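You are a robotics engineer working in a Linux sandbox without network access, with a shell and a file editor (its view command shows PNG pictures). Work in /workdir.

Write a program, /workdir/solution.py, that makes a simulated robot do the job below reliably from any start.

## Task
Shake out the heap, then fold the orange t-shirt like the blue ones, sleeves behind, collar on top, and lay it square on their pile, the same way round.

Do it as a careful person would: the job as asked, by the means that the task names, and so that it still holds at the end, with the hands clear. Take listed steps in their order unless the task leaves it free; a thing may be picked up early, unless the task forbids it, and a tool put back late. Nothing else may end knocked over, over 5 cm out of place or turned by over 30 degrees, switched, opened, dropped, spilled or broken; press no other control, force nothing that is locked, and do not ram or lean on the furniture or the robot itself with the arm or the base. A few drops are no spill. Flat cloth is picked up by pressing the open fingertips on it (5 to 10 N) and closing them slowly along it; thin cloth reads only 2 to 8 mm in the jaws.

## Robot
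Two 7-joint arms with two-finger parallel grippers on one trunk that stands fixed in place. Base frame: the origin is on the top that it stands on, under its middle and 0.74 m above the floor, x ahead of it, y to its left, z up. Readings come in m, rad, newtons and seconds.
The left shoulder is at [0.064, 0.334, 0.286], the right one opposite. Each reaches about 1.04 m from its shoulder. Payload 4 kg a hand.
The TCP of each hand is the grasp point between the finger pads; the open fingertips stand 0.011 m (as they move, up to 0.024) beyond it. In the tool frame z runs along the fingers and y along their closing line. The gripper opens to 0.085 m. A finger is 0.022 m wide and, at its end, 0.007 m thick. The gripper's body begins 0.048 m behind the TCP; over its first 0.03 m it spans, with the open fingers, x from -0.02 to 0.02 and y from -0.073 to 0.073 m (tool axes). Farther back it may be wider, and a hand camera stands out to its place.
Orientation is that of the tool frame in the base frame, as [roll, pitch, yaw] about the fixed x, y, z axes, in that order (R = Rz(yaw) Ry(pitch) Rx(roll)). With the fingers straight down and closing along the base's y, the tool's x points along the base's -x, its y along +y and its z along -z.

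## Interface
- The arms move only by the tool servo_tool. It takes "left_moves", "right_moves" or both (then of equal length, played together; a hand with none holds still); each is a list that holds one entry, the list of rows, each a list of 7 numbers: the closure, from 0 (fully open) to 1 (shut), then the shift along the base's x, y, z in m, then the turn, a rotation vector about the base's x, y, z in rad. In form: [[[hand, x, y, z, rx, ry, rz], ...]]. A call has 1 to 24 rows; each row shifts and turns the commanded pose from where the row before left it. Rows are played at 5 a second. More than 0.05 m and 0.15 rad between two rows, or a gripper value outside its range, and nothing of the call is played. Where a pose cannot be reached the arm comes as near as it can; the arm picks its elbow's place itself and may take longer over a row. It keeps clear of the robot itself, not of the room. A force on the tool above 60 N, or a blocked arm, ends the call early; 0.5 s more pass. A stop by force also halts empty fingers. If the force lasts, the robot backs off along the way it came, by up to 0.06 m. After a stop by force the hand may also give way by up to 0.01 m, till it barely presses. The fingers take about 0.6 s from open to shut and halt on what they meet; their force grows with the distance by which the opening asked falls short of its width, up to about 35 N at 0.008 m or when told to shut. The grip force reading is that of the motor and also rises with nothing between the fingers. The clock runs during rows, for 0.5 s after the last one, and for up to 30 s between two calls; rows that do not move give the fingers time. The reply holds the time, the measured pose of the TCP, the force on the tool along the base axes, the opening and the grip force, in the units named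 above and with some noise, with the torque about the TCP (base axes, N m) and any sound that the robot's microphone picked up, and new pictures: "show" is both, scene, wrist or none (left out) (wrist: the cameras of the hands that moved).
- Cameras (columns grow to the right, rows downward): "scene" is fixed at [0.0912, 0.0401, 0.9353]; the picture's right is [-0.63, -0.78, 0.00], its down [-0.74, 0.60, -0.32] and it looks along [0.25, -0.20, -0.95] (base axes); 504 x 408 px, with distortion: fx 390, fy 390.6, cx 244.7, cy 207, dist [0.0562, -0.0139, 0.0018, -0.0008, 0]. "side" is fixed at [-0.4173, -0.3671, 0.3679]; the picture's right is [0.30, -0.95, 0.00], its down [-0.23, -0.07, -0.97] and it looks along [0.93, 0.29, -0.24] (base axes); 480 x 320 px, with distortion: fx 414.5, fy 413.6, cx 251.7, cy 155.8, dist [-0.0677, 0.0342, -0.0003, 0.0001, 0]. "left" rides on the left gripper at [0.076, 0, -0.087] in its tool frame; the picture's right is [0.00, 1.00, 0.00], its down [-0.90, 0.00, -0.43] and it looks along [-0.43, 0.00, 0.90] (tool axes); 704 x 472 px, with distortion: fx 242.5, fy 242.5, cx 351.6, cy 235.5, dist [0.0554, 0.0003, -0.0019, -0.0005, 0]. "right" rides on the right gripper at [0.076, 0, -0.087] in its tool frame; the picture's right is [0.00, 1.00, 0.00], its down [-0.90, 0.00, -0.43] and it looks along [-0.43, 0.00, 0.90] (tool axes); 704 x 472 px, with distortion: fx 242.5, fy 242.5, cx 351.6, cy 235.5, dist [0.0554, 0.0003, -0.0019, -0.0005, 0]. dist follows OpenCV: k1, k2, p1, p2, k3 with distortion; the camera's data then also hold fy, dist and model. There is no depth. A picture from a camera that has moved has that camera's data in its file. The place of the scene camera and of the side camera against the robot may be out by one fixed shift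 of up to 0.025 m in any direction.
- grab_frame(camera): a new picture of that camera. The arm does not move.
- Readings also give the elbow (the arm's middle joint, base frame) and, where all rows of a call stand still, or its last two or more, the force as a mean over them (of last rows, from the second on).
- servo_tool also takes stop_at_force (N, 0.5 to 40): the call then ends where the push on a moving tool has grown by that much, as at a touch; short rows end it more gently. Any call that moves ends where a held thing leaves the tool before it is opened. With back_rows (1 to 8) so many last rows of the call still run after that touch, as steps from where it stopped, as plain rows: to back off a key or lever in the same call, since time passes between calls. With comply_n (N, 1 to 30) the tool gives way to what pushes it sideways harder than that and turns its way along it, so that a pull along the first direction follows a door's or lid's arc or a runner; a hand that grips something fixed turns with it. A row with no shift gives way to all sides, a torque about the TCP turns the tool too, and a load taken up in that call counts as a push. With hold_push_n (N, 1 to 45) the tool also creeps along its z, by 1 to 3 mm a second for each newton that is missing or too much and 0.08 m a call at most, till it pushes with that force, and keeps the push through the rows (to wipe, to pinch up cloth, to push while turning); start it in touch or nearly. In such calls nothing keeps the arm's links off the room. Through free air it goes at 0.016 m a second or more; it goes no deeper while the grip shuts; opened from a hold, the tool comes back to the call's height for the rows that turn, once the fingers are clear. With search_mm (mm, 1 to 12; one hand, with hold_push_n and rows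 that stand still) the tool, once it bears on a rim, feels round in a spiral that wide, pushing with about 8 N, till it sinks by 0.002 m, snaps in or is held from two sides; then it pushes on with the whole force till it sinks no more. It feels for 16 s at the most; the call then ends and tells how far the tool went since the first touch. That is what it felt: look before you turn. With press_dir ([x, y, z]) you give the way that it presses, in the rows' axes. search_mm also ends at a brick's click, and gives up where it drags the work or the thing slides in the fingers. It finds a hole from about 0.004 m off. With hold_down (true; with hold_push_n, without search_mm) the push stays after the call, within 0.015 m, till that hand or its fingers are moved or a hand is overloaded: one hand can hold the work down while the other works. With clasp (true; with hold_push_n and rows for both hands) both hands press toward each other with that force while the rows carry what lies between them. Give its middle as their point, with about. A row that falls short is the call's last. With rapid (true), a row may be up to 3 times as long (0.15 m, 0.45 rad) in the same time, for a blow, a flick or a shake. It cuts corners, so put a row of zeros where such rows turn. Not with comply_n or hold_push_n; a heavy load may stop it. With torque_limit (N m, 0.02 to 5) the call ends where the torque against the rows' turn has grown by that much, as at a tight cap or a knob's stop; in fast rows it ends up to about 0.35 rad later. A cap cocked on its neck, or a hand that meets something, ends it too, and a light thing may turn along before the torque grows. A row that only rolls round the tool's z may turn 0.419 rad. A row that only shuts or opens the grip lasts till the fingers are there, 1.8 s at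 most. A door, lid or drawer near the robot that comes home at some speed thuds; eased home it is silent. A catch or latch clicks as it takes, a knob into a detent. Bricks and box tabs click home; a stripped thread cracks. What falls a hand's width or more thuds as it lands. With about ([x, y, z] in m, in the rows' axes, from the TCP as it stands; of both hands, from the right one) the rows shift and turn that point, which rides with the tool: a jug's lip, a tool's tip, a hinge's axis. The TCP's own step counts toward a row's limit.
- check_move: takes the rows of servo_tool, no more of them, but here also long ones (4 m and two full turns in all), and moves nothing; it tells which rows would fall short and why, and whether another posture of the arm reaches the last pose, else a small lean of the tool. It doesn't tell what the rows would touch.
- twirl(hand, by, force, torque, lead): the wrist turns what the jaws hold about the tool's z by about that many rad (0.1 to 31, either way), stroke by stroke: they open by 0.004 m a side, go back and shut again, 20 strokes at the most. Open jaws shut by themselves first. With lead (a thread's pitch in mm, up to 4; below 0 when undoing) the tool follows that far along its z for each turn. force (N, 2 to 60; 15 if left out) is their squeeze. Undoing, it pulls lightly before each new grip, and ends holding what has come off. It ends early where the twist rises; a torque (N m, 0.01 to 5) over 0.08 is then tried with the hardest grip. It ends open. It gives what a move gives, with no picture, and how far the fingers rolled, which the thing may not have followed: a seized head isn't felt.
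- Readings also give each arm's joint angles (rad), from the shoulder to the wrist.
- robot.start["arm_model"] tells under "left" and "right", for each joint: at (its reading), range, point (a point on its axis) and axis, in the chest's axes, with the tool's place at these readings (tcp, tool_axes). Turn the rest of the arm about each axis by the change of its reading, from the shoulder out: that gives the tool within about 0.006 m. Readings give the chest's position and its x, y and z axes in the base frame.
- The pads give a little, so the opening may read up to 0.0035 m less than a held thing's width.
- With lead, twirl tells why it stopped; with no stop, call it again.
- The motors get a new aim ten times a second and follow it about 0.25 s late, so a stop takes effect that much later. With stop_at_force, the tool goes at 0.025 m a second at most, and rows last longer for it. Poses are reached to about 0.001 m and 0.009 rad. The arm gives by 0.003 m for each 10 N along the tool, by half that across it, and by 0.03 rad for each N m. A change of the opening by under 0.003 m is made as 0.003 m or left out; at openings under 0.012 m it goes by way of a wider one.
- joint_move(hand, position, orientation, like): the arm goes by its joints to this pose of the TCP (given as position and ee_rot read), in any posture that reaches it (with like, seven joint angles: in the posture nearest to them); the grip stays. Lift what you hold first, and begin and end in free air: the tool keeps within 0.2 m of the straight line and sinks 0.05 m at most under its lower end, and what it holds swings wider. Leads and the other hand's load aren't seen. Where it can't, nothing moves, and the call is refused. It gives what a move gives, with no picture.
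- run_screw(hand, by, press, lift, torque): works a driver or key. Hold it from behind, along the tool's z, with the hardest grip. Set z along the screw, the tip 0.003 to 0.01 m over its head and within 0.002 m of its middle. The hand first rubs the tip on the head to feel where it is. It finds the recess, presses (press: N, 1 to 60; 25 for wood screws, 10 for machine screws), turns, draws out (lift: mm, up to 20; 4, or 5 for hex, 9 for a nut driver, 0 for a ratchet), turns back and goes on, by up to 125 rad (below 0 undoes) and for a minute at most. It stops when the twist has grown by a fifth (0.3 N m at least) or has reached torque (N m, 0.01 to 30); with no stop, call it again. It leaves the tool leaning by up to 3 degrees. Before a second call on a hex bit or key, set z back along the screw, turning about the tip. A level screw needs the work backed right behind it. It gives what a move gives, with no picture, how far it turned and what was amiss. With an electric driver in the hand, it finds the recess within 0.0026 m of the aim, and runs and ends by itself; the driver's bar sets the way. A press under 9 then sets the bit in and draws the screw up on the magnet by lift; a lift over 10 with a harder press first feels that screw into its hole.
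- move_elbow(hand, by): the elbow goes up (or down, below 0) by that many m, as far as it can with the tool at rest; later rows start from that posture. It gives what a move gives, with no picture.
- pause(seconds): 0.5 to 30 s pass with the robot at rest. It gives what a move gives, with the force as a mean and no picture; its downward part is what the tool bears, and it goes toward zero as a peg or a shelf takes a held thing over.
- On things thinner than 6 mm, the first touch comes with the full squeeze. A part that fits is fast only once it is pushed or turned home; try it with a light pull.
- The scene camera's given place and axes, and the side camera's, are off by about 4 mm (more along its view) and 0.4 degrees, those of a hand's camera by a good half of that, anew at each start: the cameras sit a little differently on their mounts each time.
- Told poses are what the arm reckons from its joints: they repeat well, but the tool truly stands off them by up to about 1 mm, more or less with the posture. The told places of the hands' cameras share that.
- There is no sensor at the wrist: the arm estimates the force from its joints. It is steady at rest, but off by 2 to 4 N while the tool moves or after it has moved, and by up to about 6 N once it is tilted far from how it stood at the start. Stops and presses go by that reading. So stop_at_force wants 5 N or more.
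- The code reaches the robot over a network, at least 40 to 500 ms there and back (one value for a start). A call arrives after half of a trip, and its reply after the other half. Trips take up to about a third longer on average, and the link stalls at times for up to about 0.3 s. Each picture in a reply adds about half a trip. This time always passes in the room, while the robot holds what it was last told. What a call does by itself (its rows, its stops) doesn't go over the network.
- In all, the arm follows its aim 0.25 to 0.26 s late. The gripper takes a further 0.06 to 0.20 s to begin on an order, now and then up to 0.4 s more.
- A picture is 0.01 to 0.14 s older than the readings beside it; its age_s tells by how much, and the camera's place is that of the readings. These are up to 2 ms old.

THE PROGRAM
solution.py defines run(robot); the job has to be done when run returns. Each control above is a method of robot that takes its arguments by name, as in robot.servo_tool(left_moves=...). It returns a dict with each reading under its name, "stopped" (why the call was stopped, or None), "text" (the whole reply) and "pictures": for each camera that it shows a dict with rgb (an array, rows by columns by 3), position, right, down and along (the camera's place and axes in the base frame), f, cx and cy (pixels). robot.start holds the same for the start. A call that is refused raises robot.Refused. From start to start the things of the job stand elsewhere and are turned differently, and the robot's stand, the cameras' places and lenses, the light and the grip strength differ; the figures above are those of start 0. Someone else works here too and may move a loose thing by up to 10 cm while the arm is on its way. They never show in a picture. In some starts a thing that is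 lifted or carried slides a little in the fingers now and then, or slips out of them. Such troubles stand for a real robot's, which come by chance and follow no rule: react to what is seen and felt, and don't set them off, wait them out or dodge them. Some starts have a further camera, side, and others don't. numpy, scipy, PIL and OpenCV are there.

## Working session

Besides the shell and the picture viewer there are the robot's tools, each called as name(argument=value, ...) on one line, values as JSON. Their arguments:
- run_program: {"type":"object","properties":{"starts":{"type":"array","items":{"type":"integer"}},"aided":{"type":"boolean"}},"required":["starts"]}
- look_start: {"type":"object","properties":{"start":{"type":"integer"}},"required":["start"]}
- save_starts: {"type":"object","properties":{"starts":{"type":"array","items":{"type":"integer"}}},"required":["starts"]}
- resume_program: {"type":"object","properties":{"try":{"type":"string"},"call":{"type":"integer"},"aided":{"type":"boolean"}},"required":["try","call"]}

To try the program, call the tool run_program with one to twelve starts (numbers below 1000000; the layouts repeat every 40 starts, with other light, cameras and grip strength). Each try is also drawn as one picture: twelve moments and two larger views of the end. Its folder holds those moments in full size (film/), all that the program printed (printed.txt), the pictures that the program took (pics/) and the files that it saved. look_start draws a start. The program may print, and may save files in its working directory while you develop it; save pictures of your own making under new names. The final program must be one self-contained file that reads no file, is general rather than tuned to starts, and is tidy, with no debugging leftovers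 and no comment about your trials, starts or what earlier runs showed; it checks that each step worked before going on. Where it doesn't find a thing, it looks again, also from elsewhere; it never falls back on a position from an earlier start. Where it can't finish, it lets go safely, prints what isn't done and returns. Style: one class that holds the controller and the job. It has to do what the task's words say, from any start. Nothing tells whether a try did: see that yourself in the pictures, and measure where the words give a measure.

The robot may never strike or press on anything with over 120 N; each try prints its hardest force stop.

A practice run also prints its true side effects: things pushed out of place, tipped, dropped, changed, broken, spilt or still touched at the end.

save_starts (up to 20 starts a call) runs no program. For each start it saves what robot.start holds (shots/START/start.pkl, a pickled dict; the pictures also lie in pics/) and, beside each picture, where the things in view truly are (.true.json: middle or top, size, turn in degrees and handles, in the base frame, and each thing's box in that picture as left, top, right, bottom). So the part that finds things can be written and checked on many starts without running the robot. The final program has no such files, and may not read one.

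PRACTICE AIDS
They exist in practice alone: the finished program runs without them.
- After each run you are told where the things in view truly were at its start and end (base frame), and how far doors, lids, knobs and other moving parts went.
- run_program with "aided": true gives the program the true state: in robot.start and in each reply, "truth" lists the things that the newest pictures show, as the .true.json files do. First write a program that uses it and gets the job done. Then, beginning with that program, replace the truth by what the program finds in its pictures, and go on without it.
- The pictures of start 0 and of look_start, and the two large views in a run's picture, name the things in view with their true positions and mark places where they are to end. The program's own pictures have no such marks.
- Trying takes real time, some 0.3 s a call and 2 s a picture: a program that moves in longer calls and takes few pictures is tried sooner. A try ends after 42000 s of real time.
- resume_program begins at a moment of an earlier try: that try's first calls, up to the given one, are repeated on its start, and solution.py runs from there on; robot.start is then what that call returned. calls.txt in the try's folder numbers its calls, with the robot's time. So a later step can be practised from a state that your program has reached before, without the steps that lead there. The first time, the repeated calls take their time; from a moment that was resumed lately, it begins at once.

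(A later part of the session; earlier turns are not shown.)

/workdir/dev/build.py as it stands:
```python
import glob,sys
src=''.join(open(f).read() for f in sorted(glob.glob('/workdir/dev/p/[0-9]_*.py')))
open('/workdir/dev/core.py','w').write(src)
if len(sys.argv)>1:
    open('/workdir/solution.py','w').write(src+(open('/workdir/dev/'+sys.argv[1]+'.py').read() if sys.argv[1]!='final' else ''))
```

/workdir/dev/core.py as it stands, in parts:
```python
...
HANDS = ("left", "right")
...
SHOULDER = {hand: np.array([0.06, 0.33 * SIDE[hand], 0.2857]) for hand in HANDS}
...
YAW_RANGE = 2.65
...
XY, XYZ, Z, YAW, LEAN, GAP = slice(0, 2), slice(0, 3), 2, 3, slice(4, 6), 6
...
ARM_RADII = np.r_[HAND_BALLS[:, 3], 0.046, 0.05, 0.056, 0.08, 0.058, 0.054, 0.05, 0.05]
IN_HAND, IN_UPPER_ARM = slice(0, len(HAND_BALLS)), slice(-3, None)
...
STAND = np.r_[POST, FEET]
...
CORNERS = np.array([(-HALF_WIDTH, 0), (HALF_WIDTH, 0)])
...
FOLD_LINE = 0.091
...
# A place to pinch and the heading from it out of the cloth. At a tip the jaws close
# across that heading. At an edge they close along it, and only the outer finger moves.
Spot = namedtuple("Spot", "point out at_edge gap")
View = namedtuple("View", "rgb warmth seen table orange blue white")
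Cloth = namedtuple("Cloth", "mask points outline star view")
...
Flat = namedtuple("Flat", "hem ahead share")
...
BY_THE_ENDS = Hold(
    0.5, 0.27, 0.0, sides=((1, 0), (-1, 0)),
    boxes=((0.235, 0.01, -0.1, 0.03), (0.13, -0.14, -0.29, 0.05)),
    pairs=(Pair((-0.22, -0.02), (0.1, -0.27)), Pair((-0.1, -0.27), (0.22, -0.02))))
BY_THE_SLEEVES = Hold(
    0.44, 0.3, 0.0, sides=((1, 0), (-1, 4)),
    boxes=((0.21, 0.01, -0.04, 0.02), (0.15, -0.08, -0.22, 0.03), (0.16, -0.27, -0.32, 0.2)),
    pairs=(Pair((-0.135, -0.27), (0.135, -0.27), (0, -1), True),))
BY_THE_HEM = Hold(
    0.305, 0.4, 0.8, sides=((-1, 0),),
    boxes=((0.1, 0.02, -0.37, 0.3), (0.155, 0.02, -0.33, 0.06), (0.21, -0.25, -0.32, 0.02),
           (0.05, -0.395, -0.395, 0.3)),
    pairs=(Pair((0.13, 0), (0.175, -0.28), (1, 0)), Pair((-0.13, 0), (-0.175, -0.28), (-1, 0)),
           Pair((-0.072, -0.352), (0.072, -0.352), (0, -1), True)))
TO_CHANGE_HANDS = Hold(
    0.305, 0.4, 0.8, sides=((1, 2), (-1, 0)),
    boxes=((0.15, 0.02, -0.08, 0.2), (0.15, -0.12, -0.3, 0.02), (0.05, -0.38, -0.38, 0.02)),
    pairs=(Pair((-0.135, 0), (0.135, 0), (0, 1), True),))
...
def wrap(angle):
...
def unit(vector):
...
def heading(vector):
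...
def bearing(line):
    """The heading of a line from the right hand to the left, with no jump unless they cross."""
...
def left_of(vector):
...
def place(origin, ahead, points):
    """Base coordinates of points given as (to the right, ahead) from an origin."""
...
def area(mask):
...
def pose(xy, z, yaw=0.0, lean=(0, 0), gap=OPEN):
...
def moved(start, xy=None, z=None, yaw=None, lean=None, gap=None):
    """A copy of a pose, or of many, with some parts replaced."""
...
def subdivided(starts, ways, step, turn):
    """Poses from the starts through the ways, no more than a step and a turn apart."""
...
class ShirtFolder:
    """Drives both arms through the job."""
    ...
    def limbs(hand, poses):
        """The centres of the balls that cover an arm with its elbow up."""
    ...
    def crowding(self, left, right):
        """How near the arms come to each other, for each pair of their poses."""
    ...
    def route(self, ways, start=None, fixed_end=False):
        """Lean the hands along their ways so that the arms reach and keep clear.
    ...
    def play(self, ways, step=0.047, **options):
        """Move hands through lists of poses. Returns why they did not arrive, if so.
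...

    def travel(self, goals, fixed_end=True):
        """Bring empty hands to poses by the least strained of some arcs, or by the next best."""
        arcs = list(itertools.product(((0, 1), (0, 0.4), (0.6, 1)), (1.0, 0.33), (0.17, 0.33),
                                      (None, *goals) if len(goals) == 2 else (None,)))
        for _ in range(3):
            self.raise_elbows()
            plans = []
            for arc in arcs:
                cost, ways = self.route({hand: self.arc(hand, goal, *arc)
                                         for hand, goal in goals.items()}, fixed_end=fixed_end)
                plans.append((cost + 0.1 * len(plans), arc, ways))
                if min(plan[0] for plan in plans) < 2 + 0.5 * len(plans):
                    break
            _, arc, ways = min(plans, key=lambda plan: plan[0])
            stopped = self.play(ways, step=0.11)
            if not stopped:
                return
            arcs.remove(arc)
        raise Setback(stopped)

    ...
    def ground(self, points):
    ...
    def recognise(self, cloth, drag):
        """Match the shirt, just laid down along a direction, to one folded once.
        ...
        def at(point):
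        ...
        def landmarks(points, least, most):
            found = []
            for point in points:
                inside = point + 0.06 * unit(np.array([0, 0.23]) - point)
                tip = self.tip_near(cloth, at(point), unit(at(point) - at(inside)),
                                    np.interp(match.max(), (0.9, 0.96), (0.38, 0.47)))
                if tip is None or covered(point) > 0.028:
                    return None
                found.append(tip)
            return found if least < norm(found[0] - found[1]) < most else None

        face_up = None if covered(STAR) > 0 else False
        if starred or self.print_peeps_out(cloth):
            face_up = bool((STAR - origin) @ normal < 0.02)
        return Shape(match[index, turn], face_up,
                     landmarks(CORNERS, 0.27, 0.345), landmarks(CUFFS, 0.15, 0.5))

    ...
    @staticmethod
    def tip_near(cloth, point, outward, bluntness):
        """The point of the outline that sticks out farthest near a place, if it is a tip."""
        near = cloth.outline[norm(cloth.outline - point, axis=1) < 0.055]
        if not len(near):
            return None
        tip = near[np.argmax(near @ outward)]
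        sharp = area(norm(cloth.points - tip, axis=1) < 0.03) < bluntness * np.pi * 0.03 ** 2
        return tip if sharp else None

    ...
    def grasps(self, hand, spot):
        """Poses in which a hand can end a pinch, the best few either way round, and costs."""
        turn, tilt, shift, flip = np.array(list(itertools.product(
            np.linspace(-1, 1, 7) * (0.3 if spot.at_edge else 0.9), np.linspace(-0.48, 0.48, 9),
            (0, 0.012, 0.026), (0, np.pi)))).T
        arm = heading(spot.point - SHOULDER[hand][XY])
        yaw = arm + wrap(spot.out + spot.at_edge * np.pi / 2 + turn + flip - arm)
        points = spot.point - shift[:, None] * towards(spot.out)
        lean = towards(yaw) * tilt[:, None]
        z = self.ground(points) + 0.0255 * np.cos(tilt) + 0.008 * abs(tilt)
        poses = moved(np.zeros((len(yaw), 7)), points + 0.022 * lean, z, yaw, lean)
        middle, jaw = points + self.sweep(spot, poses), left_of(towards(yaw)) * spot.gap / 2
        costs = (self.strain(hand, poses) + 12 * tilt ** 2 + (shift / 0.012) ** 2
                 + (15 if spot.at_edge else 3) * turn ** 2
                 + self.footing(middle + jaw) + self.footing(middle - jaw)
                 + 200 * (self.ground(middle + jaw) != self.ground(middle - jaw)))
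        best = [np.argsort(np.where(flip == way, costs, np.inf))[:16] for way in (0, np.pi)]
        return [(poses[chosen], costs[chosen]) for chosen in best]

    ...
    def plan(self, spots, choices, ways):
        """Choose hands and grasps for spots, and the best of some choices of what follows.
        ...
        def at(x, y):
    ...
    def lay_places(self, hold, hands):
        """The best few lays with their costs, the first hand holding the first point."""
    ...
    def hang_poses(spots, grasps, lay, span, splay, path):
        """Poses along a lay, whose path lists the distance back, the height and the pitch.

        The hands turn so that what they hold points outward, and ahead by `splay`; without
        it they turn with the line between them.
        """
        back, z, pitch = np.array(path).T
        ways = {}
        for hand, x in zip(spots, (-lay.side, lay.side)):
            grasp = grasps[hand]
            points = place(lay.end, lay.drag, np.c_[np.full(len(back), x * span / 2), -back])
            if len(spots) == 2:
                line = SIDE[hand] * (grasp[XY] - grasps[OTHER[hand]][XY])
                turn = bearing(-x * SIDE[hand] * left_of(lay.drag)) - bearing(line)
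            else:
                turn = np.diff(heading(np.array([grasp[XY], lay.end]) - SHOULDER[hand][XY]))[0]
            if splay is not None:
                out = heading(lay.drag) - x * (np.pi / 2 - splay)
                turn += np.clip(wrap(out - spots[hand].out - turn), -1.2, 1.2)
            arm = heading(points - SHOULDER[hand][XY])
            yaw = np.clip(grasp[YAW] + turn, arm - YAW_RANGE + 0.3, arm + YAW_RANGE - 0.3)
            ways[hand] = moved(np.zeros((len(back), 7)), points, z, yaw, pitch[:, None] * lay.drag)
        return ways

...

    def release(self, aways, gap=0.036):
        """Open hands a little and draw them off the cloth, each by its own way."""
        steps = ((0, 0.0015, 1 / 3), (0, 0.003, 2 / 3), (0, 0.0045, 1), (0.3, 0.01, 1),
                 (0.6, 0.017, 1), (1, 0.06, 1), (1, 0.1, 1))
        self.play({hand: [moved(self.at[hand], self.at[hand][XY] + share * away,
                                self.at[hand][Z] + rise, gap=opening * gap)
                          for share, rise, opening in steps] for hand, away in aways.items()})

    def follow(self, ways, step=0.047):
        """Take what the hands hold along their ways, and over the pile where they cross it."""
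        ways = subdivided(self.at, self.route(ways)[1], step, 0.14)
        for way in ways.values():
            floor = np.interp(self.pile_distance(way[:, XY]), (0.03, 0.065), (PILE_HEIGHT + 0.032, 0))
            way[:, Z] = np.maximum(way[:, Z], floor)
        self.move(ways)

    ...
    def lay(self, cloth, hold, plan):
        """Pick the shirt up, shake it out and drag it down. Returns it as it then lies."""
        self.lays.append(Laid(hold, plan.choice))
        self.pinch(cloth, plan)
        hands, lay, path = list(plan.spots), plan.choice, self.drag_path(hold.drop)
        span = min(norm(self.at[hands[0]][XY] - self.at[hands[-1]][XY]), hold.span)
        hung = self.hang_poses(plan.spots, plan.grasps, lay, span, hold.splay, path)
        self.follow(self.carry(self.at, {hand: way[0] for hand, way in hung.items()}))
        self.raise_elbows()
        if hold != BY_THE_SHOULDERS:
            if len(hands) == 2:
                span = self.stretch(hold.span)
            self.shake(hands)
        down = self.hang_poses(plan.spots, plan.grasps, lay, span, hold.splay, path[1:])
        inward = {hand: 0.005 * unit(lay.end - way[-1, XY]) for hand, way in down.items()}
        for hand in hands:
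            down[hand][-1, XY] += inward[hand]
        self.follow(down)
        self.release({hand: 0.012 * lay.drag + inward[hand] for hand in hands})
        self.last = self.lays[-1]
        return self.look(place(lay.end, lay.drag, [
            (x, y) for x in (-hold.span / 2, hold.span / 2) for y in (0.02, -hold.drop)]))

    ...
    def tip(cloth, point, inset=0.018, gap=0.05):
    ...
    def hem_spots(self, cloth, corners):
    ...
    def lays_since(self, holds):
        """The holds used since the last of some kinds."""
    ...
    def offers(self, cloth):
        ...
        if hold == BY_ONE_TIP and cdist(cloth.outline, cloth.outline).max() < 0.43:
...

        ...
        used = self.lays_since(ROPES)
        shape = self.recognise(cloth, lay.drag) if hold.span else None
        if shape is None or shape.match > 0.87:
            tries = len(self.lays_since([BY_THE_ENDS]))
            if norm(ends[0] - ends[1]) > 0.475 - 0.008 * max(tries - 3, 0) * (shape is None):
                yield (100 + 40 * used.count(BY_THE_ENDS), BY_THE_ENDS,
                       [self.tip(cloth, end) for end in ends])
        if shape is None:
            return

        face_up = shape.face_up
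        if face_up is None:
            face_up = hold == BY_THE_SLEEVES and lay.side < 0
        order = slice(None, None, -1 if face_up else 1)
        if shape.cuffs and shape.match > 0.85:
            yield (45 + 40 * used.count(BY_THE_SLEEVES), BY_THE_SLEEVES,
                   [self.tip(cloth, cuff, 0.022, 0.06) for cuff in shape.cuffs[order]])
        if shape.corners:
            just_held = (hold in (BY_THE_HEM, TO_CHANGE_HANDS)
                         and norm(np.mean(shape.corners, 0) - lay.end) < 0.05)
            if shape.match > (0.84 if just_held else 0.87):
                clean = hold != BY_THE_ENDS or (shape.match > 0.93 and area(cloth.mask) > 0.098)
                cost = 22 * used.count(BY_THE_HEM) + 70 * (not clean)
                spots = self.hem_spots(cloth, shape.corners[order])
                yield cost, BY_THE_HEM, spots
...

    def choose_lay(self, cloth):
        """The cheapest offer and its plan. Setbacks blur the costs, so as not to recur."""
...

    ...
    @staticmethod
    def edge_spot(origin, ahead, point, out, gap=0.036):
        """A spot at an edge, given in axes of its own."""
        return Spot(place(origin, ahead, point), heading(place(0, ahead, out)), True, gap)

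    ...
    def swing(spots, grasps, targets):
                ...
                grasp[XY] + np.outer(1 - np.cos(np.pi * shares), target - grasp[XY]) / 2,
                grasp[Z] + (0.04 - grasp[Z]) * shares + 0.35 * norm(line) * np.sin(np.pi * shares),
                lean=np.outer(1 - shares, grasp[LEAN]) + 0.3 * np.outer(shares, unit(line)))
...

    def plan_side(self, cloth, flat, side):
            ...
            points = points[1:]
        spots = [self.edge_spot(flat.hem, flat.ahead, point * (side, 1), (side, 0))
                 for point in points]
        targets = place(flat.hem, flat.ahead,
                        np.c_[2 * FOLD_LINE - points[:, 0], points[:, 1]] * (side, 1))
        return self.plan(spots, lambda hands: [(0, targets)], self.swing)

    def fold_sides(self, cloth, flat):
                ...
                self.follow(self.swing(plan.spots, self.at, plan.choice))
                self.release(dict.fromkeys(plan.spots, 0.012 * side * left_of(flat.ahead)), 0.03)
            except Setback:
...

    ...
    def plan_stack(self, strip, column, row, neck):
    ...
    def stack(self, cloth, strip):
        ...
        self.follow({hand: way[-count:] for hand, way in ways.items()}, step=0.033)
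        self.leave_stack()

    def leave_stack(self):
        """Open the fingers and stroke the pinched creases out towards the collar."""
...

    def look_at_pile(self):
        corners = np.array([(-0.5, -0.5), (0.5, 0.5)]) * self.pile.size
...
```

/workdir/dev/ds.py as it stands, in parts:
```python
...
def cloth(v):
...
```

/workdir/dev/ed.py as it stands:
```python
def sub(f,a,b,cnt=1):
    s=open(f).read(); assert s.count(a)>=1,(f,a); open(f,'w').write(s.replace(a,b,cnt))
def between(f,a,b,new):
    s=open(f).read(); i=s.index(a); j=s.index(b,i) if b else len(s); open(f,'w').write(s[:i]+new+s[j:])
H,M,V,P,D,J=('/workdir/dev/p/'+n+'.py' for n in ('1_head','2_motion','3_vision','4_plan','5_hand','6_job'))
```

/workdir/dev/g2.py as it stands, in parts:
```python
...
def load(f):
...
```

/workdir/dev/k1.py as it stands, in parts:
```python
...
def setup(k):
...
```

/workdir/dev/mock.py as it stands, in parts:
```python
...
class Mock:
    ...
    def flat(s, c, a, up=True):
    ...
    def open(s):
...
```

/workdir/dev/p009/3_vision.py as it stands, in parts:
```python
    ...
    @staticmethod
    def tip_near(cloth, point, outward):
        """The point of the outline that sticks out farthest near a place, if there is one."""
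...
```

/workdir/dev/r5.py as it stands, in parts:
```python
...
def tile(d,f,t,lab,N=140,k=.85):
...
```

View /workdir/v/a.png

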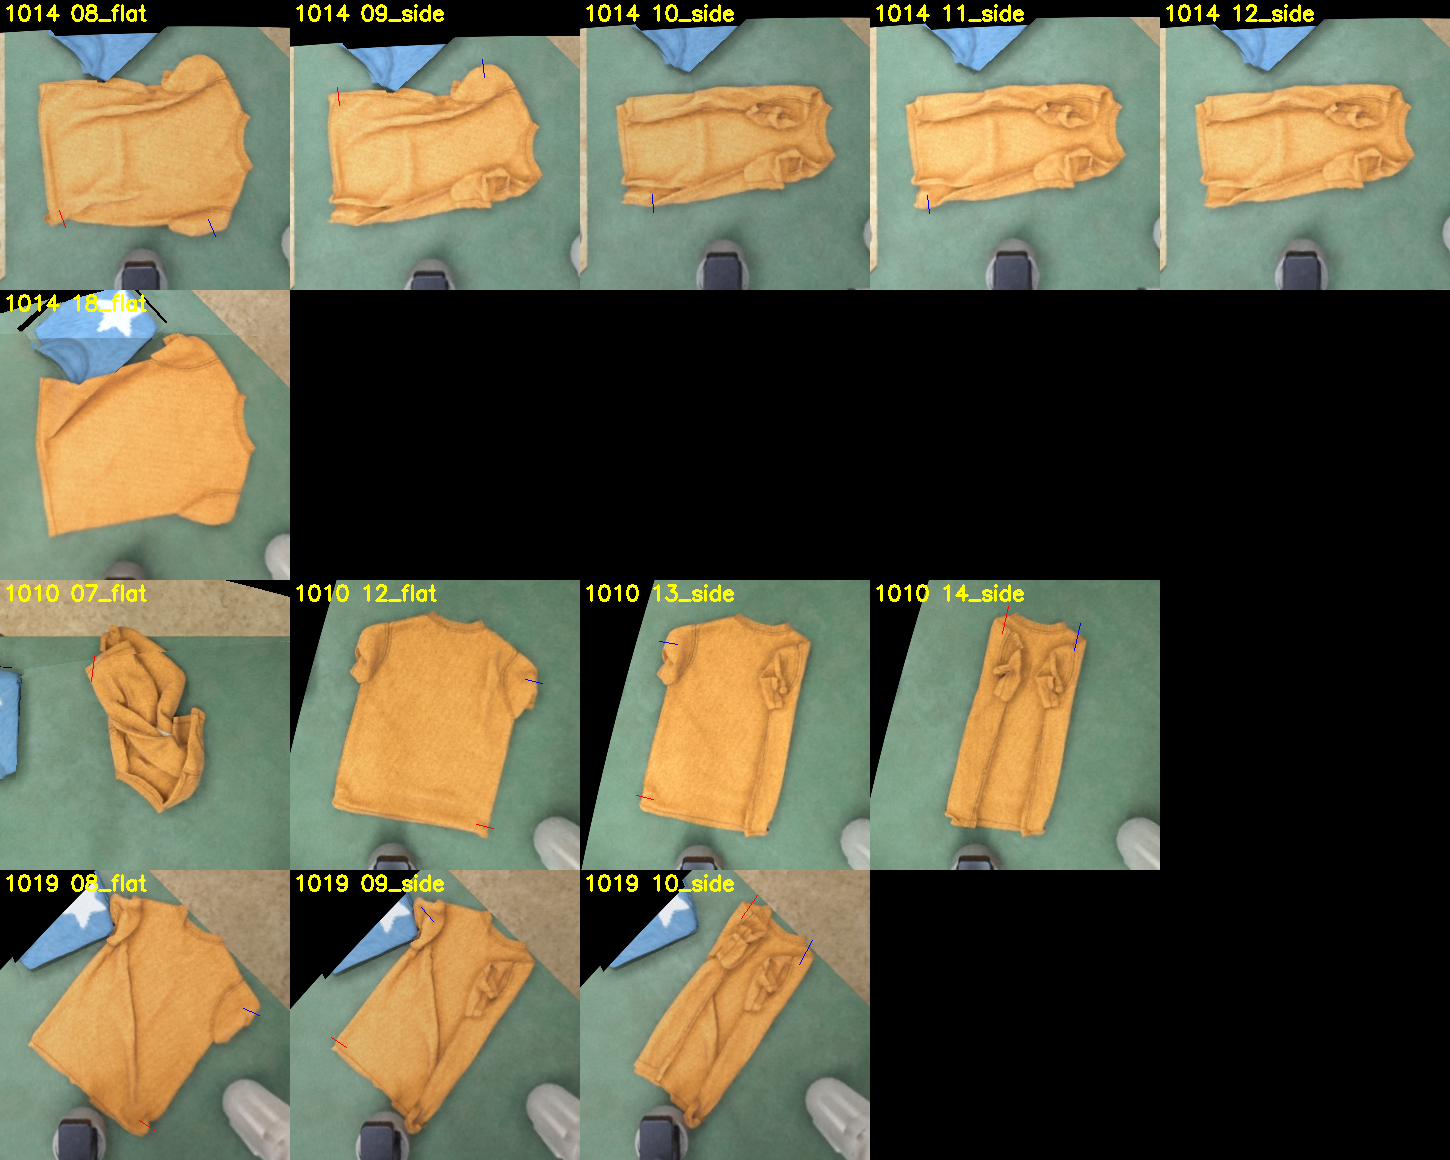

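```bash
cd /workdir/dev; cat > h11.py <<'E'
"""model clearance between arms / stand along all played rows"""
import pickle, glob, sys, numpy as np
from core import *
class R: pass
r=R(); r.start=pickle.load(open('/workdir/shots/32/start.pkl','rb')); f=ShirtFolder(r)
def topose(p,turn,ref):
    up=-turn.apply([0,0,1]); lean=unit(up[XY])*np.arccos(np.clip(up[Z],-1,1))
    yaw=heading((Rotation.from_rotvec(np.r_[-left_of(lean),0])*turn).apply([1,0,0])); return pose(p[XY],p[Z],yaw,lean)
for run in sys.argv[1:]:
  for d in sorted(glob.glob(f'../runs/{run}_start*')):
    h=pickle.load(open(d+'/hist.pkl','rb')); prev=None
    for i,(k,kw,rr) in enumerate(h):
        if k=='servo_tool' and prev is not None:
            W={}
            n=len(next(v for a,v in kw.items() if a.endswith('_moves'))[0])
            for x in HANDS:
                p=np.array(prev[x+'_position']); T=Rotation.from_euler('xyz',prev[x+'_ee_rot']); w=[]
                for row in kw.get(x+'_moves',[[[0]*7]*n])[0]:
                    for _ in range(3):
                        p=p+np.array(row[1:4])/3; T=Rotation.from_rotvec(np.array(row[4:])/3)*T; w.append(topose(p,T,0))
                W[x]=f.limbs(x,np.array(w))
            g=norm(W['left'][:,:,None]-W['right'][:,None],axis=-1)-ARM_RADII[:,None]-ARM_RADII
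            s=min((norm(W[x][:,IN_HAND,None]-STAND[:,:3],axis=-1)-ARM_RADII[IN_HAND,None]-STAND[:,3]).min() for x in HANDS)
            if g.min()<.018 or s<.01 or rr.get('stopped'): print(d[8:],i+1,'gap %.3f'%g.min(),np.unravel_index(g.argmin(),g.shape),'of',len(g),'stand %.3f'%s,'rapid' if kw.get('rapid') else '',(rr.get('stopped') or '')[:40], 'short' if 'out of reach' in rr.get('text','') else '')
        if 'left_position' in rr: prev=rr
E
python3 h11.py 011 | sed 's/np.int64//g'; python3 h9.py 011_start1014 285 288 2>&1 | cut -c1-900
```

```text
011_start1001 101 gap 0.059 ((20), (10), (18)) of 21 stand 0.007   
011_start1004 189 gap 0.059 ((59), (7), (7)) of 69 stand 0.025  stopped in row 15 (right hand): the held 
011_start1004 231 gap 0.176 ((1), (14), (7)) of 15 stand 0.001 rapid  
011_start1007 187 gap 0.040 ((20), (18), (9)) of 21 stand 0.005   
011_start1007 208 gap 0.037 ((17), (7), (18)) of 21 stand 0.004   
011_start1007 210 gap -0.003 ((11), (8), (1)) of 45 stand 0.013 rapid  
011_start1010 200 gap 0.030 ((20), (10), (18)) of 21 stand -0.002   
011_start1014 264 gap 0.057 ((20), (10), (18)) of 21 stand 0.007   
011_start1014 287 gap 0.023 ((15), (2), (10)) of 42 stand 0.062 rapid stopped in row 8 (left hand): the arm wa 
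011_start1019 153 gap 0.011 ((11), (7), (7)) of 42 stand 0.043 rapid  
011_start1036 146 gap 0.116 ((47), (7), (16)) of 51 stand 0.005 rapid  
011_start1036 158 gap 0.052 ((0), (10), (16)) of 36 stand 0.008   
285 servo_tool {'left_moves': 20, 'right_moves': 20} 622.8 
      l [0.402 0.166 0.046] [ 2.92 -0.2  -0.61] [0.4, -2.8, 2.1] 0.0033 [-0.1  0.6 -0.4  2.2 -0.3  0.3  0.7]
      r [0.128 0.129 0.034] [-2.91  0.03 -2.49] [0.6, -0.7, 0.9] 0.0019 [ 1.5  0.8 -0.1  1.6  0.3  0.9  2. ]
      T [[0.112, 0.132, 0.022], [0.429, 0.165, 0.032], [0.483, -0.09, 0.006], [0.174, -0.171, 0.007], [0.33, -0.241, 0.002]] 0.059
286 servo_tool {'left_moves': 7, 'right_moves': 7} 625.0 
      l [0.396 0.177 0.147] [ 2.92 -0.2  -0.61] [-0.5, -1.5, 2.2] 0.0363 [-0.1  0.3 -0.4  2.1 -0.3  0.6  0.6]
      r [0.129 0.142 0.133] [-2.91  0.03 -2.48] [-2.3, -1.0, 0.3] 0.0355 [ 1.5  0.7 -0.1  1.5  0.3  1.1  2.1]
      T [[0.1, 0.15, 0.002], [0.421, 0.166, 0.011], [0.483, -0.089, 0.006], [0.174, -0.171, 0.007], [0.33, -0.24, 0.002]] 0.058
287 servo_tool {'left_moves': 14, 'right_moves': 14, 'rapid': True} 627.1 stopped in row 8 (left hand): the arm was blocked; the commanded pose is now the measured one
      l [0.428 0.052 0.295] [ 2.94 -0.29 -0.31] [10.1, -5.2, 9.0] 0.0851 [ 0.3  0.2 -0.3  1.8 -0.1  0.9 -0.2]
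      r [ 0.395 -0.082  0.216] [3.08 0.17 2.27] [-1.8, -0.4, 2.9] 0.0847 [1.  0.3 0.3 1.8 0.1 1.  1.5]
      T [[0.1, 0.15, 0.002], [0.421, 0.166, 0.011], [0.483, -0.089, 0.006], [0.174, -0.171, 0.007], [0.33, -0.24, 0.002]] 0.058
288 servo_tool {'left_moves': 12, 'right_moves': 12, 'rapid': True} 630.2 
      l [ 0.282 -0.041  0.459] [-3.13  0.02 -0.01] [1.8, -0.8, 1.9] 0.0851 [ 0.8  0.4 -0.4  1.   0.1  1.9 -1.1]
      r [ 0.355 -0.494  0.329] [-3.14  0.02  0.02] [-1.8, -1.3, -0.1] 0.0847 [ 0.4  0.1  1.   1.7 -0.1  1.4  0.6]
      T [[0.1, 0.15, 0.002], [0.421, 0.166, 0.011], [0.483, -0.089, 0.006], [0.174, -0.171, 0.007], [0.33, -0.24, 0.002]] 0.058
```

```bash
cd /workdir/dev; cp -r p p011; cat > e12.py <<'E'
from ed import *
# leeway of spots
sub(H,'''# across that heading. At an edge they close along it, and only the outer finger moves.
Spot = namedtuple("Spot", "point out at_edge gap")''','''# across that heading. At an edge they close along it, and only the outer finger moves.
# The leeway scales how far the hand may turn and shift from that to spare the arm.
Spot = namedtuple("Spot", "point out at_edge gap leeway", defaults=(1,))''')
sub(P,'''            (0, 0.012, 0.026), (0, np.pi)))).T
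''','''            (0, 0.012, 0.026), (0, np.pi)))).T
        turn, shift = spot.leeway * turn, spot.leeway * shift
''')
sub(P,'''        z = self.ground(points) + 0.0255 * np.cos(tilt) + 0.008 * abs(tilt)
''','''        z = self.ground(points) + 0.0255 * np.cos(tilt) + 0.008 * abs(tilt) - 0.0012 * spot.at_edge
''')
sub(J,'''    def edge_spot(origin, ahead, point, out, gap=0.036):
        """A spot at an edge, given in axes of its own."""
        return Spot(place(origin, ahead, point), heading(place(0, ahead, out)), True, gap)''',
'''    def edge_spot(origin, ahead, point, out, gap=0.036, leeway=0.3):
        """A spot at an edge, given in axes of its own."""
        return Spot(place(origin, ahead, point), heading(place(0, ahead, out)), True, gap, leeway)''')
sub(J,'''point * (side, 1), (side, 0))''','''point * (side, 1), (side, 0), leeway=1)''')
# yaw
sub(P,'''            yaw = np.clip(grasp[YAW] + turn, arm - YAW_RANGE + 0.3, arm + YAW_RANGE - 0.3)
''','''            yaw = grasp[YAW] + turn
            yaw += np.clip(np.clip(yaw - arm, 0.3 - YAW_RANGE, YAW_RANGE - 0.3) + arm - yaw,
                           -give, give)
''')
sub(P,'''        ways = {}
        for hand, x in zip(spots, (-lay.side, lay.side)):''','''        give = np.inf if len(spots) == 1 else 0.15 if splay is None else 0.8
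        ways = {}
        for hand, x in zip(spots, (-lay.side, lay.side)):''')
sub(P,'''        it they turn with the line between them.''','''        it they turn with the line between them. A wrist near its stop gives up some of that.''')
# recogniser
between(J,'''        shape = self.recognise(cloth, lay.drag) if hold.span else None''','''    def choose_lay''','''        shape = self.recognise(cloth, lay.drag) if hold.span else None
        doubt = 300 * max(0.9 - shape.match, 0) if shape else 0
        if norm(ends[0] - ends[1]) > 0.44 - 0.008 * (used == [] and len(self.lays) > 5):
            yield (100 + 50 * used.count(BY_THE_ENDS) + doubt, BY_THE_ENDS,
                   [self.tip(cloth, end) for end in ends])
        if shape is None or shape.match < 0.7:
            return

        face_up = shape.face_up
        if face_up is None:
            face_up = hold == BY_THE_SLEEVES and lay.side < 0
        order = slice(None, None, -1 if face_up else 1)
        if shape.cuffs:
            yield (45 + 40 * used.count(BY_THE_SLEEVES) + doubt, BY_THE_SLEEVES,
                   [self.tip(cloth, cuff, 0.022, 0.06) for cuff in shape.cuffs[order]])
        if shape.corners:
            clean = area(cloth.mask) > (0.098 if hold == BY_THE_ENDS else 0.088)
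            cost = 25 * used.count(BY_THE_HEM) + 70 * (not clean) + doubt
            spots = self.hem_spots(cloth, shape.corners[order])
            yield cost, BY_THE_HEM, spots
            yield cost + 30 + 30 * used.count(TO_CHANGE_HANDS), TO_CHANGE_HANDS, spots

''')
sub(J,'''        if norm(ends[0] - ends[1]) > 0.44 - 0.008 * (used == [] and len(self.lays) > 5):''','''        tries = len(self.lays_since([BY_THE_ENDS]))
        if norm(ends[0] - ends[1]) > 0.44 - 0.008 * max(tries - 4, 0) * (shape is None):''')
sub(V,'''                tip = self.tip_near(cloth, at(point), unit(at(point) - at(inside)),
                                    np.interp(match.max(), (0.9, 0.96), (0.38, 0.47)))''','''                tip = self.tip_near(cloth, at(point), unit(at(point) - at(inside)))''')
sub(V,'def tip_near(cloth, point, outward, bluntness):','def tip_near(cloth, point, outward):')
sub(V,'< bluntness * np.pi','< 0.46 * np.pi')
sub(V,'landmarks(CORNERS, 0.27, 0.345)','landmarks(CORNERS, 0.19, 0.345)')
# travel with lag
sub(M,'''                plans.append((cost + 0.1 * len(plans), arc, ways))''','''                plans.append((cost + self.hazard(ways) + 0.1 * len(plans), arc, ways))''')
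sub(M,'''    def travel(self, goals, fixed_end=True):''','''    def hazard(self, ways):
        """How near the arms come to each other on their ways if one lags a little."""
        ways = subdivided(self.at, ways, 0.045, 0.3)
        count = len(next(iter(ways.values())))
        left, right = (ways.get(hand, np.tile(self.at[hand], (count, 1))) for hand in HANDS)
        return np.tril(np.triu(self.crowding(left, right), -2), 2).max()

    def travel(self, goals, fixed_end=True):''')
# release
between(D,'''    def release(self, aways, gap=0.036):''','''    def follow(''','''    def release(self, aways, gap=0.036, loosen=0.0):
        """Open hands a little and draw them off the cloth, each by its own way.

        As they rise they close in by `loosen`, in case the hem lies taut round a finger of each.
        """
        steps = ((0.1, 0.0015, 1 / 3), (0.2, 0.003, 2 / 3), (0.3, 0.0045, 1), (0.5, 0.01, 1),
                 (0.75, 0.017, 1), (1, 0.03, 1))
        ways = {hand: [moved(self.at[hand], self.at[hand][XY] + share * away,
                             self.at[hand][Z] + rise, gap=opening * gap)
                       for share, rise, opening in steps] for hand, away in aways.items()}
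        self.lift_off(ways, loosen)

    def smooth_out(self, hands, direction, length):
        """Open hands and stroke the creases of their pinches out along a direction."""
        steps = ((0, 0.001, 0.011), (0.02, 0.002, 0.022), (0.04, 0.002, 0.022), (0.33, 0.002, 0.022),
                 (0.66, 0.002, 0.022), (1, 0.004, 0.022), (1.2, 0.02, 0.03))
        self.lift_off({hand: [moved(self.at[hand], self.at[hand][XY] + share * length * direction,
                                    self.at[hand][Z] + rise, gap=gap)
                              for share, rise, gap in steps] for hand in hands})

    def lift_off(self, ways, loosen=0.0):
        """Play ways over the cloth and rise from their ends."""
        ends = {hand: way[-1] for hand, way in ways.items()}
        middle = np.mean([end[XY] for end in ends.values()], 0)
        rises = self.route({hand: [moved(end, end[XY] + loosen * unit(middle - end[XY]), end[Z] + rise)
                                   for rise in (0.03, 0.075)] for hand, end in ends.items()},
                           {**self.at, **ends})[1]
        self.play({hand: np.vstack([way, rises[hand]]) for hand, way in ways.items()})

''')
sub(D,'''        self.release({hand: 0.012 * lay.drag + inward[hand] for hand in hands})''','''        self.release({hand: 0.014 * lay.drag + 1.5 * inward[hand] for hand in hands},
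                     loosen=0.02 * (span > 0.2))''')
sub(J,'''                self.release(dict.fromkeys(plan.spots, 0.012 * side * left_of(flat.ahead)), 0.03)''','''                self.smooth_out(plan.spots, side * left_of(flat.ahead), 0.022)''')
between(J,'''        self.leave_stack()''','''    def look_at_pile''','''        self.smooth_out(HANDS, self.pile.collar, 0.045)

''')
sub(J,'''(0.04 - grasp[Z]) * shares''','''(0.037 - grasp[Z]) * shares''')
sub(J,'''        targets = place(flat.hem, flat.ahead,
                        np.c_[2 * FOLD_LINE - points[:, 0], points[:, 1]] * (side, 1))''','''        points[:, 0] -= np.maximum(2 * (points[:, 0] - FOLD_LINE), 0.04)
        targets = place(flat.hem, flat.ahead, points * (side, 1))''')
E
python3 e12.py && cd .. && python3 dev/build.py && (python3 dev/k1.py 15,20,36,9,1,27 a & python3 dev/k1.py 12,18,29,4,7,14 b; wait)
```

```text
12 rope  1.5 ends   4.7 sl   2.8   7.6  12.9   3.8 hem  19.2  18.3  26.1  19.2 th  -45 side   4.0(0.48)   0.2(0.00) stack   2.8(0.12) 0.26 back  14.4(0.12) 27s
15 rope  2.5 ends  12.7 sl   4.9  12.1   8.0   5.2 hem  25.6  25.6  25.6  25.6 th   52 side  24.6(0.48)   6.7(0.36) stack  68.2(0.24) 0.26 back  18.1(0.36) 30s
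18 rope  1.4 ends   6.0 sl   7.7   3.3   4.8   9.3 hem  28.2  22.5  22.5  28.2 th  -75 side   9.1(0.36)   0.9(0.00) stack  52.2(0.12) 0.26 back  16.6(0.12) 33s
20 rope  1.8 ends  11.7 sl   8.7   4.0   2.7   3.9 hem  28.1  36.7  36.7  36.7 th  -75 side   7.9(0.36)   1.5(0.12) stack 120.0(----) back  25.4(0.12) 33s
29 rope  3.5 ends  16.0 sl  12.3   9.2   7.5   8.5 hem  53.1  56.1  56.1  56.1 th  -68 side   7.8(0.24)   2.0(0.24) stack  10.9(0.12) 0.26 back  32.0(0.12) 33s
36 rope  1.4 ends   4.4 sl   3.1   6.8   9.3   3.9 hem  17.4  16.6  16.9  17.4 th  -38 side   1.8(0.36)   0.7(0.00) stack   4.2(0.12) 0.26 back  14.8(0.12) 32s
 4 rope  0.3 ends   3.8 sl   2.9   1.5   2.4   3.8 hem  18.8  13.1  13.1  18.8 th  113 side   0.9(0.12)   2.6(0.36) stack  30.4(0.12) 0.26 back  10.2(0.12) 31s
 9 rope  0.5 ends   4.0 sl   2.1   1.1   1.9   3.2 hem  12.2  12.2  12.2  12.1 th   45 side  10.3(0.48)   4.1(0.36) stack   3.6(0.12) 0.26 back  13.4(0.12) 35s
 7 rope  0.1 ends   2.8 sl   2.1   1.3   1.2   2.0 hem  14.2  14.9  14.9  14.2 th   45 side  10.3(0.48)   4.1(0.36) stack  18.9(0.24) 0.26 back   9.0(0.12) 31s
 1 rope  0.1 ends   1.6 sl   0.6   0.8   0.7   0.8 hem   9.8   9.7   9.8   9.7 th   68 side   1.5(0.12)   5.1(0.36) stack  10.4(0.12) 0.26 back   7.0(0.12) 33s
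14 rope  0.1 ends   2.7 sl   1.8   1.1   1.0   1.8 hem  13.2  13.3  13.3  13.2 th   45 side  10.3(0.48)   4.1(0.36) stack   5.1(0.12) 0.26 back   8.2(0.12) 31s
27 rope  0.1 ends   1.5 sl   0.6   0.9   1.1   1.4 hem   8.9   8.6   8.6   8.6 th  -75 side   2.2(0.36)   0.2(0.00) stack  19.4(0.12) 0.26 back   6.8(0.12) 36s
```

```bash
cd /workdir/dev; python3 - <<'E'
import pickle,numpy as np
s=pickle.load(open('/workdir/shots/32/start.pkl','rb'))
for j in s['arm_model']['left']['joints'] if 'joints' in s['arm_model']['left'] else [s['arm_model']['left']]: print(j)
E
cat > k2.py <<'E'
from k1 import *
for k in map(int,sys.argv[1].split(',')):
    setup(k); print('layout',k,'pile',f.pile.centre.round(2),np.degrees(heading(f.pile.collar)).round())
    for c,l in f.lay_places(BY_THE_HEM,HANDS):
        fl=Flat(l.end+.026*l.drag,-l.drag,1); p=f.plan_stack(fl,.072,.372,.42)
        tx=''
        for hand,x in zip(HANDS,(-.072,.072)):
            a=place(fl.hem,fl.ahead,(x,.372)); t0=heading(fl.ahead)+np.pi/2-heading(a-SHOULDER[hand][XY])
            lineA=-(-left_of(fl.ahead)); lineB=left_of(-f.pile.collar); turn=bearing(lineB)-bearing(lineA)
            d=[turn-(heading(place(f.pile.centre,-f.pile.collar,(x,y))-SHOULDER[hand][XY])-heading(a-SHOULDER[hand][XY])) for y in (.135,-.08)]
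            t0=wrap(t0); t1=wrap(t0+np.pi)
            tx+=f'  {hand[0]} {t0:5.2f}->{t0+d[0]:5.2f},{t0+d[1]:5.2f} | {t1:5.2f}->{t1+d[0]:5.2f},{t1+d[1]:5.2f}'
        print(f'  {c:5.1f} th {np.degrees(heading(fl.ahead)):5.0f} at',l.end.round(2),f'stack {p.cost:5.1f}',tx,flush=True)
E
(python3 k2.py 15,20,4 > /tmp/a.txt & python3 k2.py 18,27,7 > /tmp/b.txt; wait); cat /tmp/a.txt /tmp/b.txt
```

```text
{'at': [0.6449, 0.4941, -0.05498, 1.01334, 0.02513, 1.6359, 2.44974], 'range': [[-3.05433, 3.05433], [-2.19911, 2.19911], [-3.05433, 3.05433], [0.03491, 2.53073], [-3.05433, 3.05433], [-2.04204, 2.04204], [-3.05433, 3.05433]], 'point': [[0.06, 0.33, -0.1283], [0.0632, 0.3343, 0.0], [0.1468, 0.2794, 0.1853], [0.2224, 0.2146, 0.3707], [0.3786, 0.077, 0.3842], [0.4599, 0.0094, 0.3909], [0.4595, 0.0093, 0.2235]], 'axis': [[0.0, 0.0, -1.0], [0.6012, 0.7991, 0.0], [0.3789, -0.285, 0.8804], [0.6389, 0.7689, -0.026], [0.7686, -0.6365, 0.064], [0.6378, 0.7702, -0.0009], [-0.0013, 0.0, -1.0]], 'slides': [False, False, False, False, False, False, False], 'tcp': [0.4594, 0.0093, 0.0814], 'tool_axes': [[-1.0, -0.0002, 0.0013], [-0.0002, 1.0, 0.0], [-0.0013, 0.0, -1.0]]}
layout 15 pile [0.44 0.1 ] 136.0
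   19.6 th   -60 at [0.14 0.18] stack   5.6   l  1.45-> 1.28, 1.13 | -1.69->-1.86,-2.01  r -0.23-> 0.23,-0.19 |  2.91-> 3.37, 2.95
   22.8 th   -53 at [0.1  0.18] stack   8.5   l  1.54-> 1.28, 1.13 | -1.60->-1.86,-2.01  r -0.12-> 0.23,-0.19 |  3.03-> 3.37, 2.95
   24.4 th    52 at [ 0.09 -0.25] stack  68.2   l -2.83->-5.00,-5.15 |  0.31->-1.86,-2.01  r  1.68-> 0.23,-0.19 | -1.46->-2.91,-3.34
   38.3 th   -68 at [0.17 0.2 ] stack   3.8   l  1.34-> 1.28, 1.13 | -1.80->-1.86,-2.01  r -0.41-> 0.23,-0.19 |  2.74-> 3.37, 2.95
   40.4 th   -75 at [0.15 0.21] stack 120.0   l  1.31-> 1.28, 1.13 | -1.83->-1.86,-2.01  r -0.77-> 0.23,-0.19 |  2.37-> 3.37, 2.95
   41.7 th   -75 at [0.17 0.18] stack 120.0   l  1.31-> 1.28, 1.13 | -1.83->-1.86,-2.01  r -0.63-> 0.23,-0.19 |  2.52-> 3.37, 2.95
   40.9 th   -83 at [0.18 0.18] stack 120.0   l  1.24-> 1.28, 1.13 | -1.90->-1.86,-2.01  r -0.88-> 0.23,-0.19 |  2.26-> 3.37, 2.95
layout 20 pile [0.44 0.03] 144.0
   22.9 th   -75 at [0.15 0.21] stack 120.0   l  1.31-> 1.49, 1.44 | -1.83->-1.66,-1.70  r -0.77-> 0.48, 0.04 |  2.37-> 3.62, 3.18
   26.4 th   -68 at [0.15 0.16] stack   9.9   l  1.40-> 1.49, 1.44 | -1.74->-1.66,-1.70  r -0.36-> 0.48, 0.04 |  2.79-> 3.62, 3.18
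   48.0 th   -75 at [0.17 0.18] stack 120.0   l  1.31-> 1.49, 1.44 | -1.83->-1.66,-1.70  r -0.63-> 0.48, 0.04 |  2.52-> 3.62, 3.18
   51.8 th    82 at [ 0.17 -0.17] stack 120.0   l -2.20->-4.80,-4.84 |  0.94->-1.66,-1.70  r  1.87-> 0.48, 0.04 | -1.27->-2.66,-3.10
   53.3 th    75 at [ 0.15 -0.16] stack 120.0   l -2.53->-4.80,-4.84 |  0.61->-1.66,-1.70  r  1.78-> 0.48, 0.04 | -1.36->-2.66,-3.10
   55.1 th    82 at [ 0.2  -0.17] stack 120.0   l -2.35->-4.80,-4.84 |  0.79->-1.66,-1.70  r  1.92-> 0.48, 0.04 | -1.22->-2.66,-3.10
   68.8 th   -90 at [0.2  0.16] stack 120.0   l  1.18-> 1.49, 1.44 | -1.96->-1.66,-1.70  r -1.14-> 0.48, 0.04 |  2.00-> 3.62, 3.18
layout 4 pile [0.48 0.02] 130.0
   10.8 th   -38 at [ 0.12 -0.01] stack   2.0   l  1.83-> 1.28, 1.15 | -1.31->-1.86,-1.99  r  0.75-> 0.29,-0.15 | -2.40->-2.85,-3.29
   19.5 th    75 at [ 0.17 -0.19] stack 120.0   l -2.49->-5.00,-5.13 |  0.65->-1.86,-1.99  r  1.84-> 0.29,-0.15 | -1.30->-2.85,-3.29
   22.0 th   -45 at [ 0.15 -0.01] stack   5.9   l  1.73-> 1.28, 1.15 | -1.41->-1.86,-1.99  r  0.71-> 0.29,-0.15 | -2.43->-2.85,-3.29
   36.1 th   -75 at [0.18 0.2 ] stack   5.1   l  1.27-> 1.28, 1.15 | -1.87->-1.86,-1.99  r -0.62-> 0.29,-0.15 |  2.53-> 3.43, 2.99
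   40.8 th   -75 at [0.2  0.16] stack   7.6   l  1.28-> 1.28, 1.15 | -1.86->-1.86,-1.99  r -0.46-> 0.29,-0.15 |  2.68-> 3.43, 2.99
   41.7 th   -68 at [0.15 0.16] stack   6.5   l  1.40-> 1.28, 1.15 | -1.74->-1.86,-1.99  r -0.36-> 0.29,-0.15 |  2.79-> 3.43, 2.99
   49.2 th   -98 at [0.25 0.15] stack  37.7   l  1.06-> 1.28, 1.15 | -2.08->-1.86,-1.99  r -1.24-> 0.29,-0.15 |  1.90-> 3.43, 2.99
layout 18 pile [ 0.46 -0.02] 126.0
   18.9 th   -45 at [ 0.14 -0.01] stack   5.8   l  1.75-> 1.29, 1.16 | -1.39->-1.85,-1.98  r  0.70-> 0.26,-0.23 | -2.44->-2.88,-3.37
   21.4 th   -75 at [0.17 0.18] stack  52.2   l  1.31-> 1.29, 1.16 | -1.83->-1.85,-1.98  r -0.63-> 0.26,-0.23 |  2.52-> 3.40, 2.92
   22.8 th    75 at [ 0.17 -0.19] stack 120.0   l -2.49->-4.99,-5.12 |  0.65->-1.85,-1.98  r  1.84-> 0.26,-0.23 | -1.30->-2.88,-3.37
   46.8 th    82 at [ 0.2  -0.19] stack 120.0   l -2.30->-4.99,-5.12 |  0.84->-1.85,-1.98  r  1.93-> 0.26,-0.23 | -1.21->-2.88,-3.37
   57.3 th   -98 at [0.25 0.15] stack  38.3   l  1.06-> 1.29, 1.16 | -2.08->-1.85,-1.98  r -1.24-> 0.26,-0.23 |  1.90-> 3.40, 2.92
   65.1 th   -83 at [0.2  0.18] stack  45.1   l  1.21-> 1.29, 1.16 | -1.93->-1.85,-1.98  r -0.81-> 0.26,-0.23 |  2.33-> 3.40, 2.92
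   66.6 th    90 at [ 0.23 -0.16] stack 120.0   l -2.19->-4.99,-5.12 |  0.95->-1.85,-1.98  r  2.01-> 0.26,-0.23 | -1.13->-2.88,-3.37
layout 27 pile [0.55 0.07] 145.0
    6.9 th   -75 at [0.25 0.15] stack  19.4   l  1.22-> 1.37, 1.28 | -1.92->-1.77,-1.86  r -0.28-> 0.52, 0.18 |  2.86-> 3.67, 3.32
    6.9 th   -83 at [0.23 0.18] stack  54.5   l  1.16-> 1.37, 1.28 | -1.98->-1.77,-1.86  r -0.69-> 0.52, 0.18 |  2.45-> 3.67, 3.32
    7.8 th   -75 at [0.2  0.18] stack  19.3   l  1.26-> 1.37, 1.28 | -1.88->-1.77,-1.86  r -0.51-> 0.52, 0.18 |  2.63-> 3.67, 3.32
    7.7 th   -75 at [0.22 0.15] stack  19.0   l  1.27-> 1.37, 1.28 | -1.87->-1.77,-1.86  r -0.36-> 0.52, 0.18 |  2.79-> 3.67, 3.32
    8.4 th    68 at [ 0.17 -0.2 ] stack  10.2   l -2.71->-4.91,-5.00 |  0.43->-1.77,-1.86  r  1.81-> 0.52, 0.18 | -1.33->-2.62,-2.97
    9.8 th   -90 at [0.28 0.18] stack  49.2   l  1.04-> 1.37, 1.28 | -2.10->-1.77,-1.86  r -0.84-> 0.52, 0.18 |  2.30-> 3.67, 3.32
    9.8 th   -75 at [0.17 0.2 ] stack  55.3   l  1.30-> 1.37, 1.28 | -1.85->-1.77,-1.86  r -0.67-> 0.52, 0.18 |  2.47-> 3.67, 3.32
layout 7 pile [0.51 0.05] 122.0
   13.0 th    45 at [ 0.09 -0.24] stack  18.9   l -3.04->-5.17,-5.36 |  0.10->-2.03,-2.22  r  1.63-> 0.11,-0.31 | -1.51->-3.04,-3.45
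   14.5 th    75 at [ 0.18 -0.19] stack 120.0   l -2.55->-5.17,-5.36 |  0.59->-2.03,-2.22  r  1.86-> 0.11,-0.31 | -1.28->-3.04,-3.45
   16.5 th   -60 at [0.15 0.18] stack   6.0   l  1.42-> 1.11, 0.92 | -1.72->-2.03,-2.22  r -0.19-> 0.11,-0.31 |  2.95-> 3.25, 2.83
   35.2 th   -83 at [0.23 0.18] stack  46.5   l  1.16-> 1.11, 0.92 | -1.98->-2.03,-2.22  r -0.69-> 0.11,-0.31 |  2.45-> 3.25, 2.83
   35.7 th   -68 at [0.18 0.18] stack   4.4   l  1.33-> 1.11, 0.92 | -1.81->-2.03,-2.22  r -0.32-> 0.11,-0.31 |  2.83-> 3.25, 2.83
   35.8 th   -68 at [0.17 0.21] stack   2.0   l  1.32-> 1.11, 0.92 | -1.82->-2.03,-2.22  r -0.45-> 0.11,-0.31 |  2.69-> 3.25, 2.83
   35.5 th   -75 at [0.18 0.18] stack  50.9   l  1.29-> 1.11, 0.92 | -1.86->-2.03,-2.22  r -0.57-> 0.11,-0.31 |  2.57-> 3.25, 2.83
```

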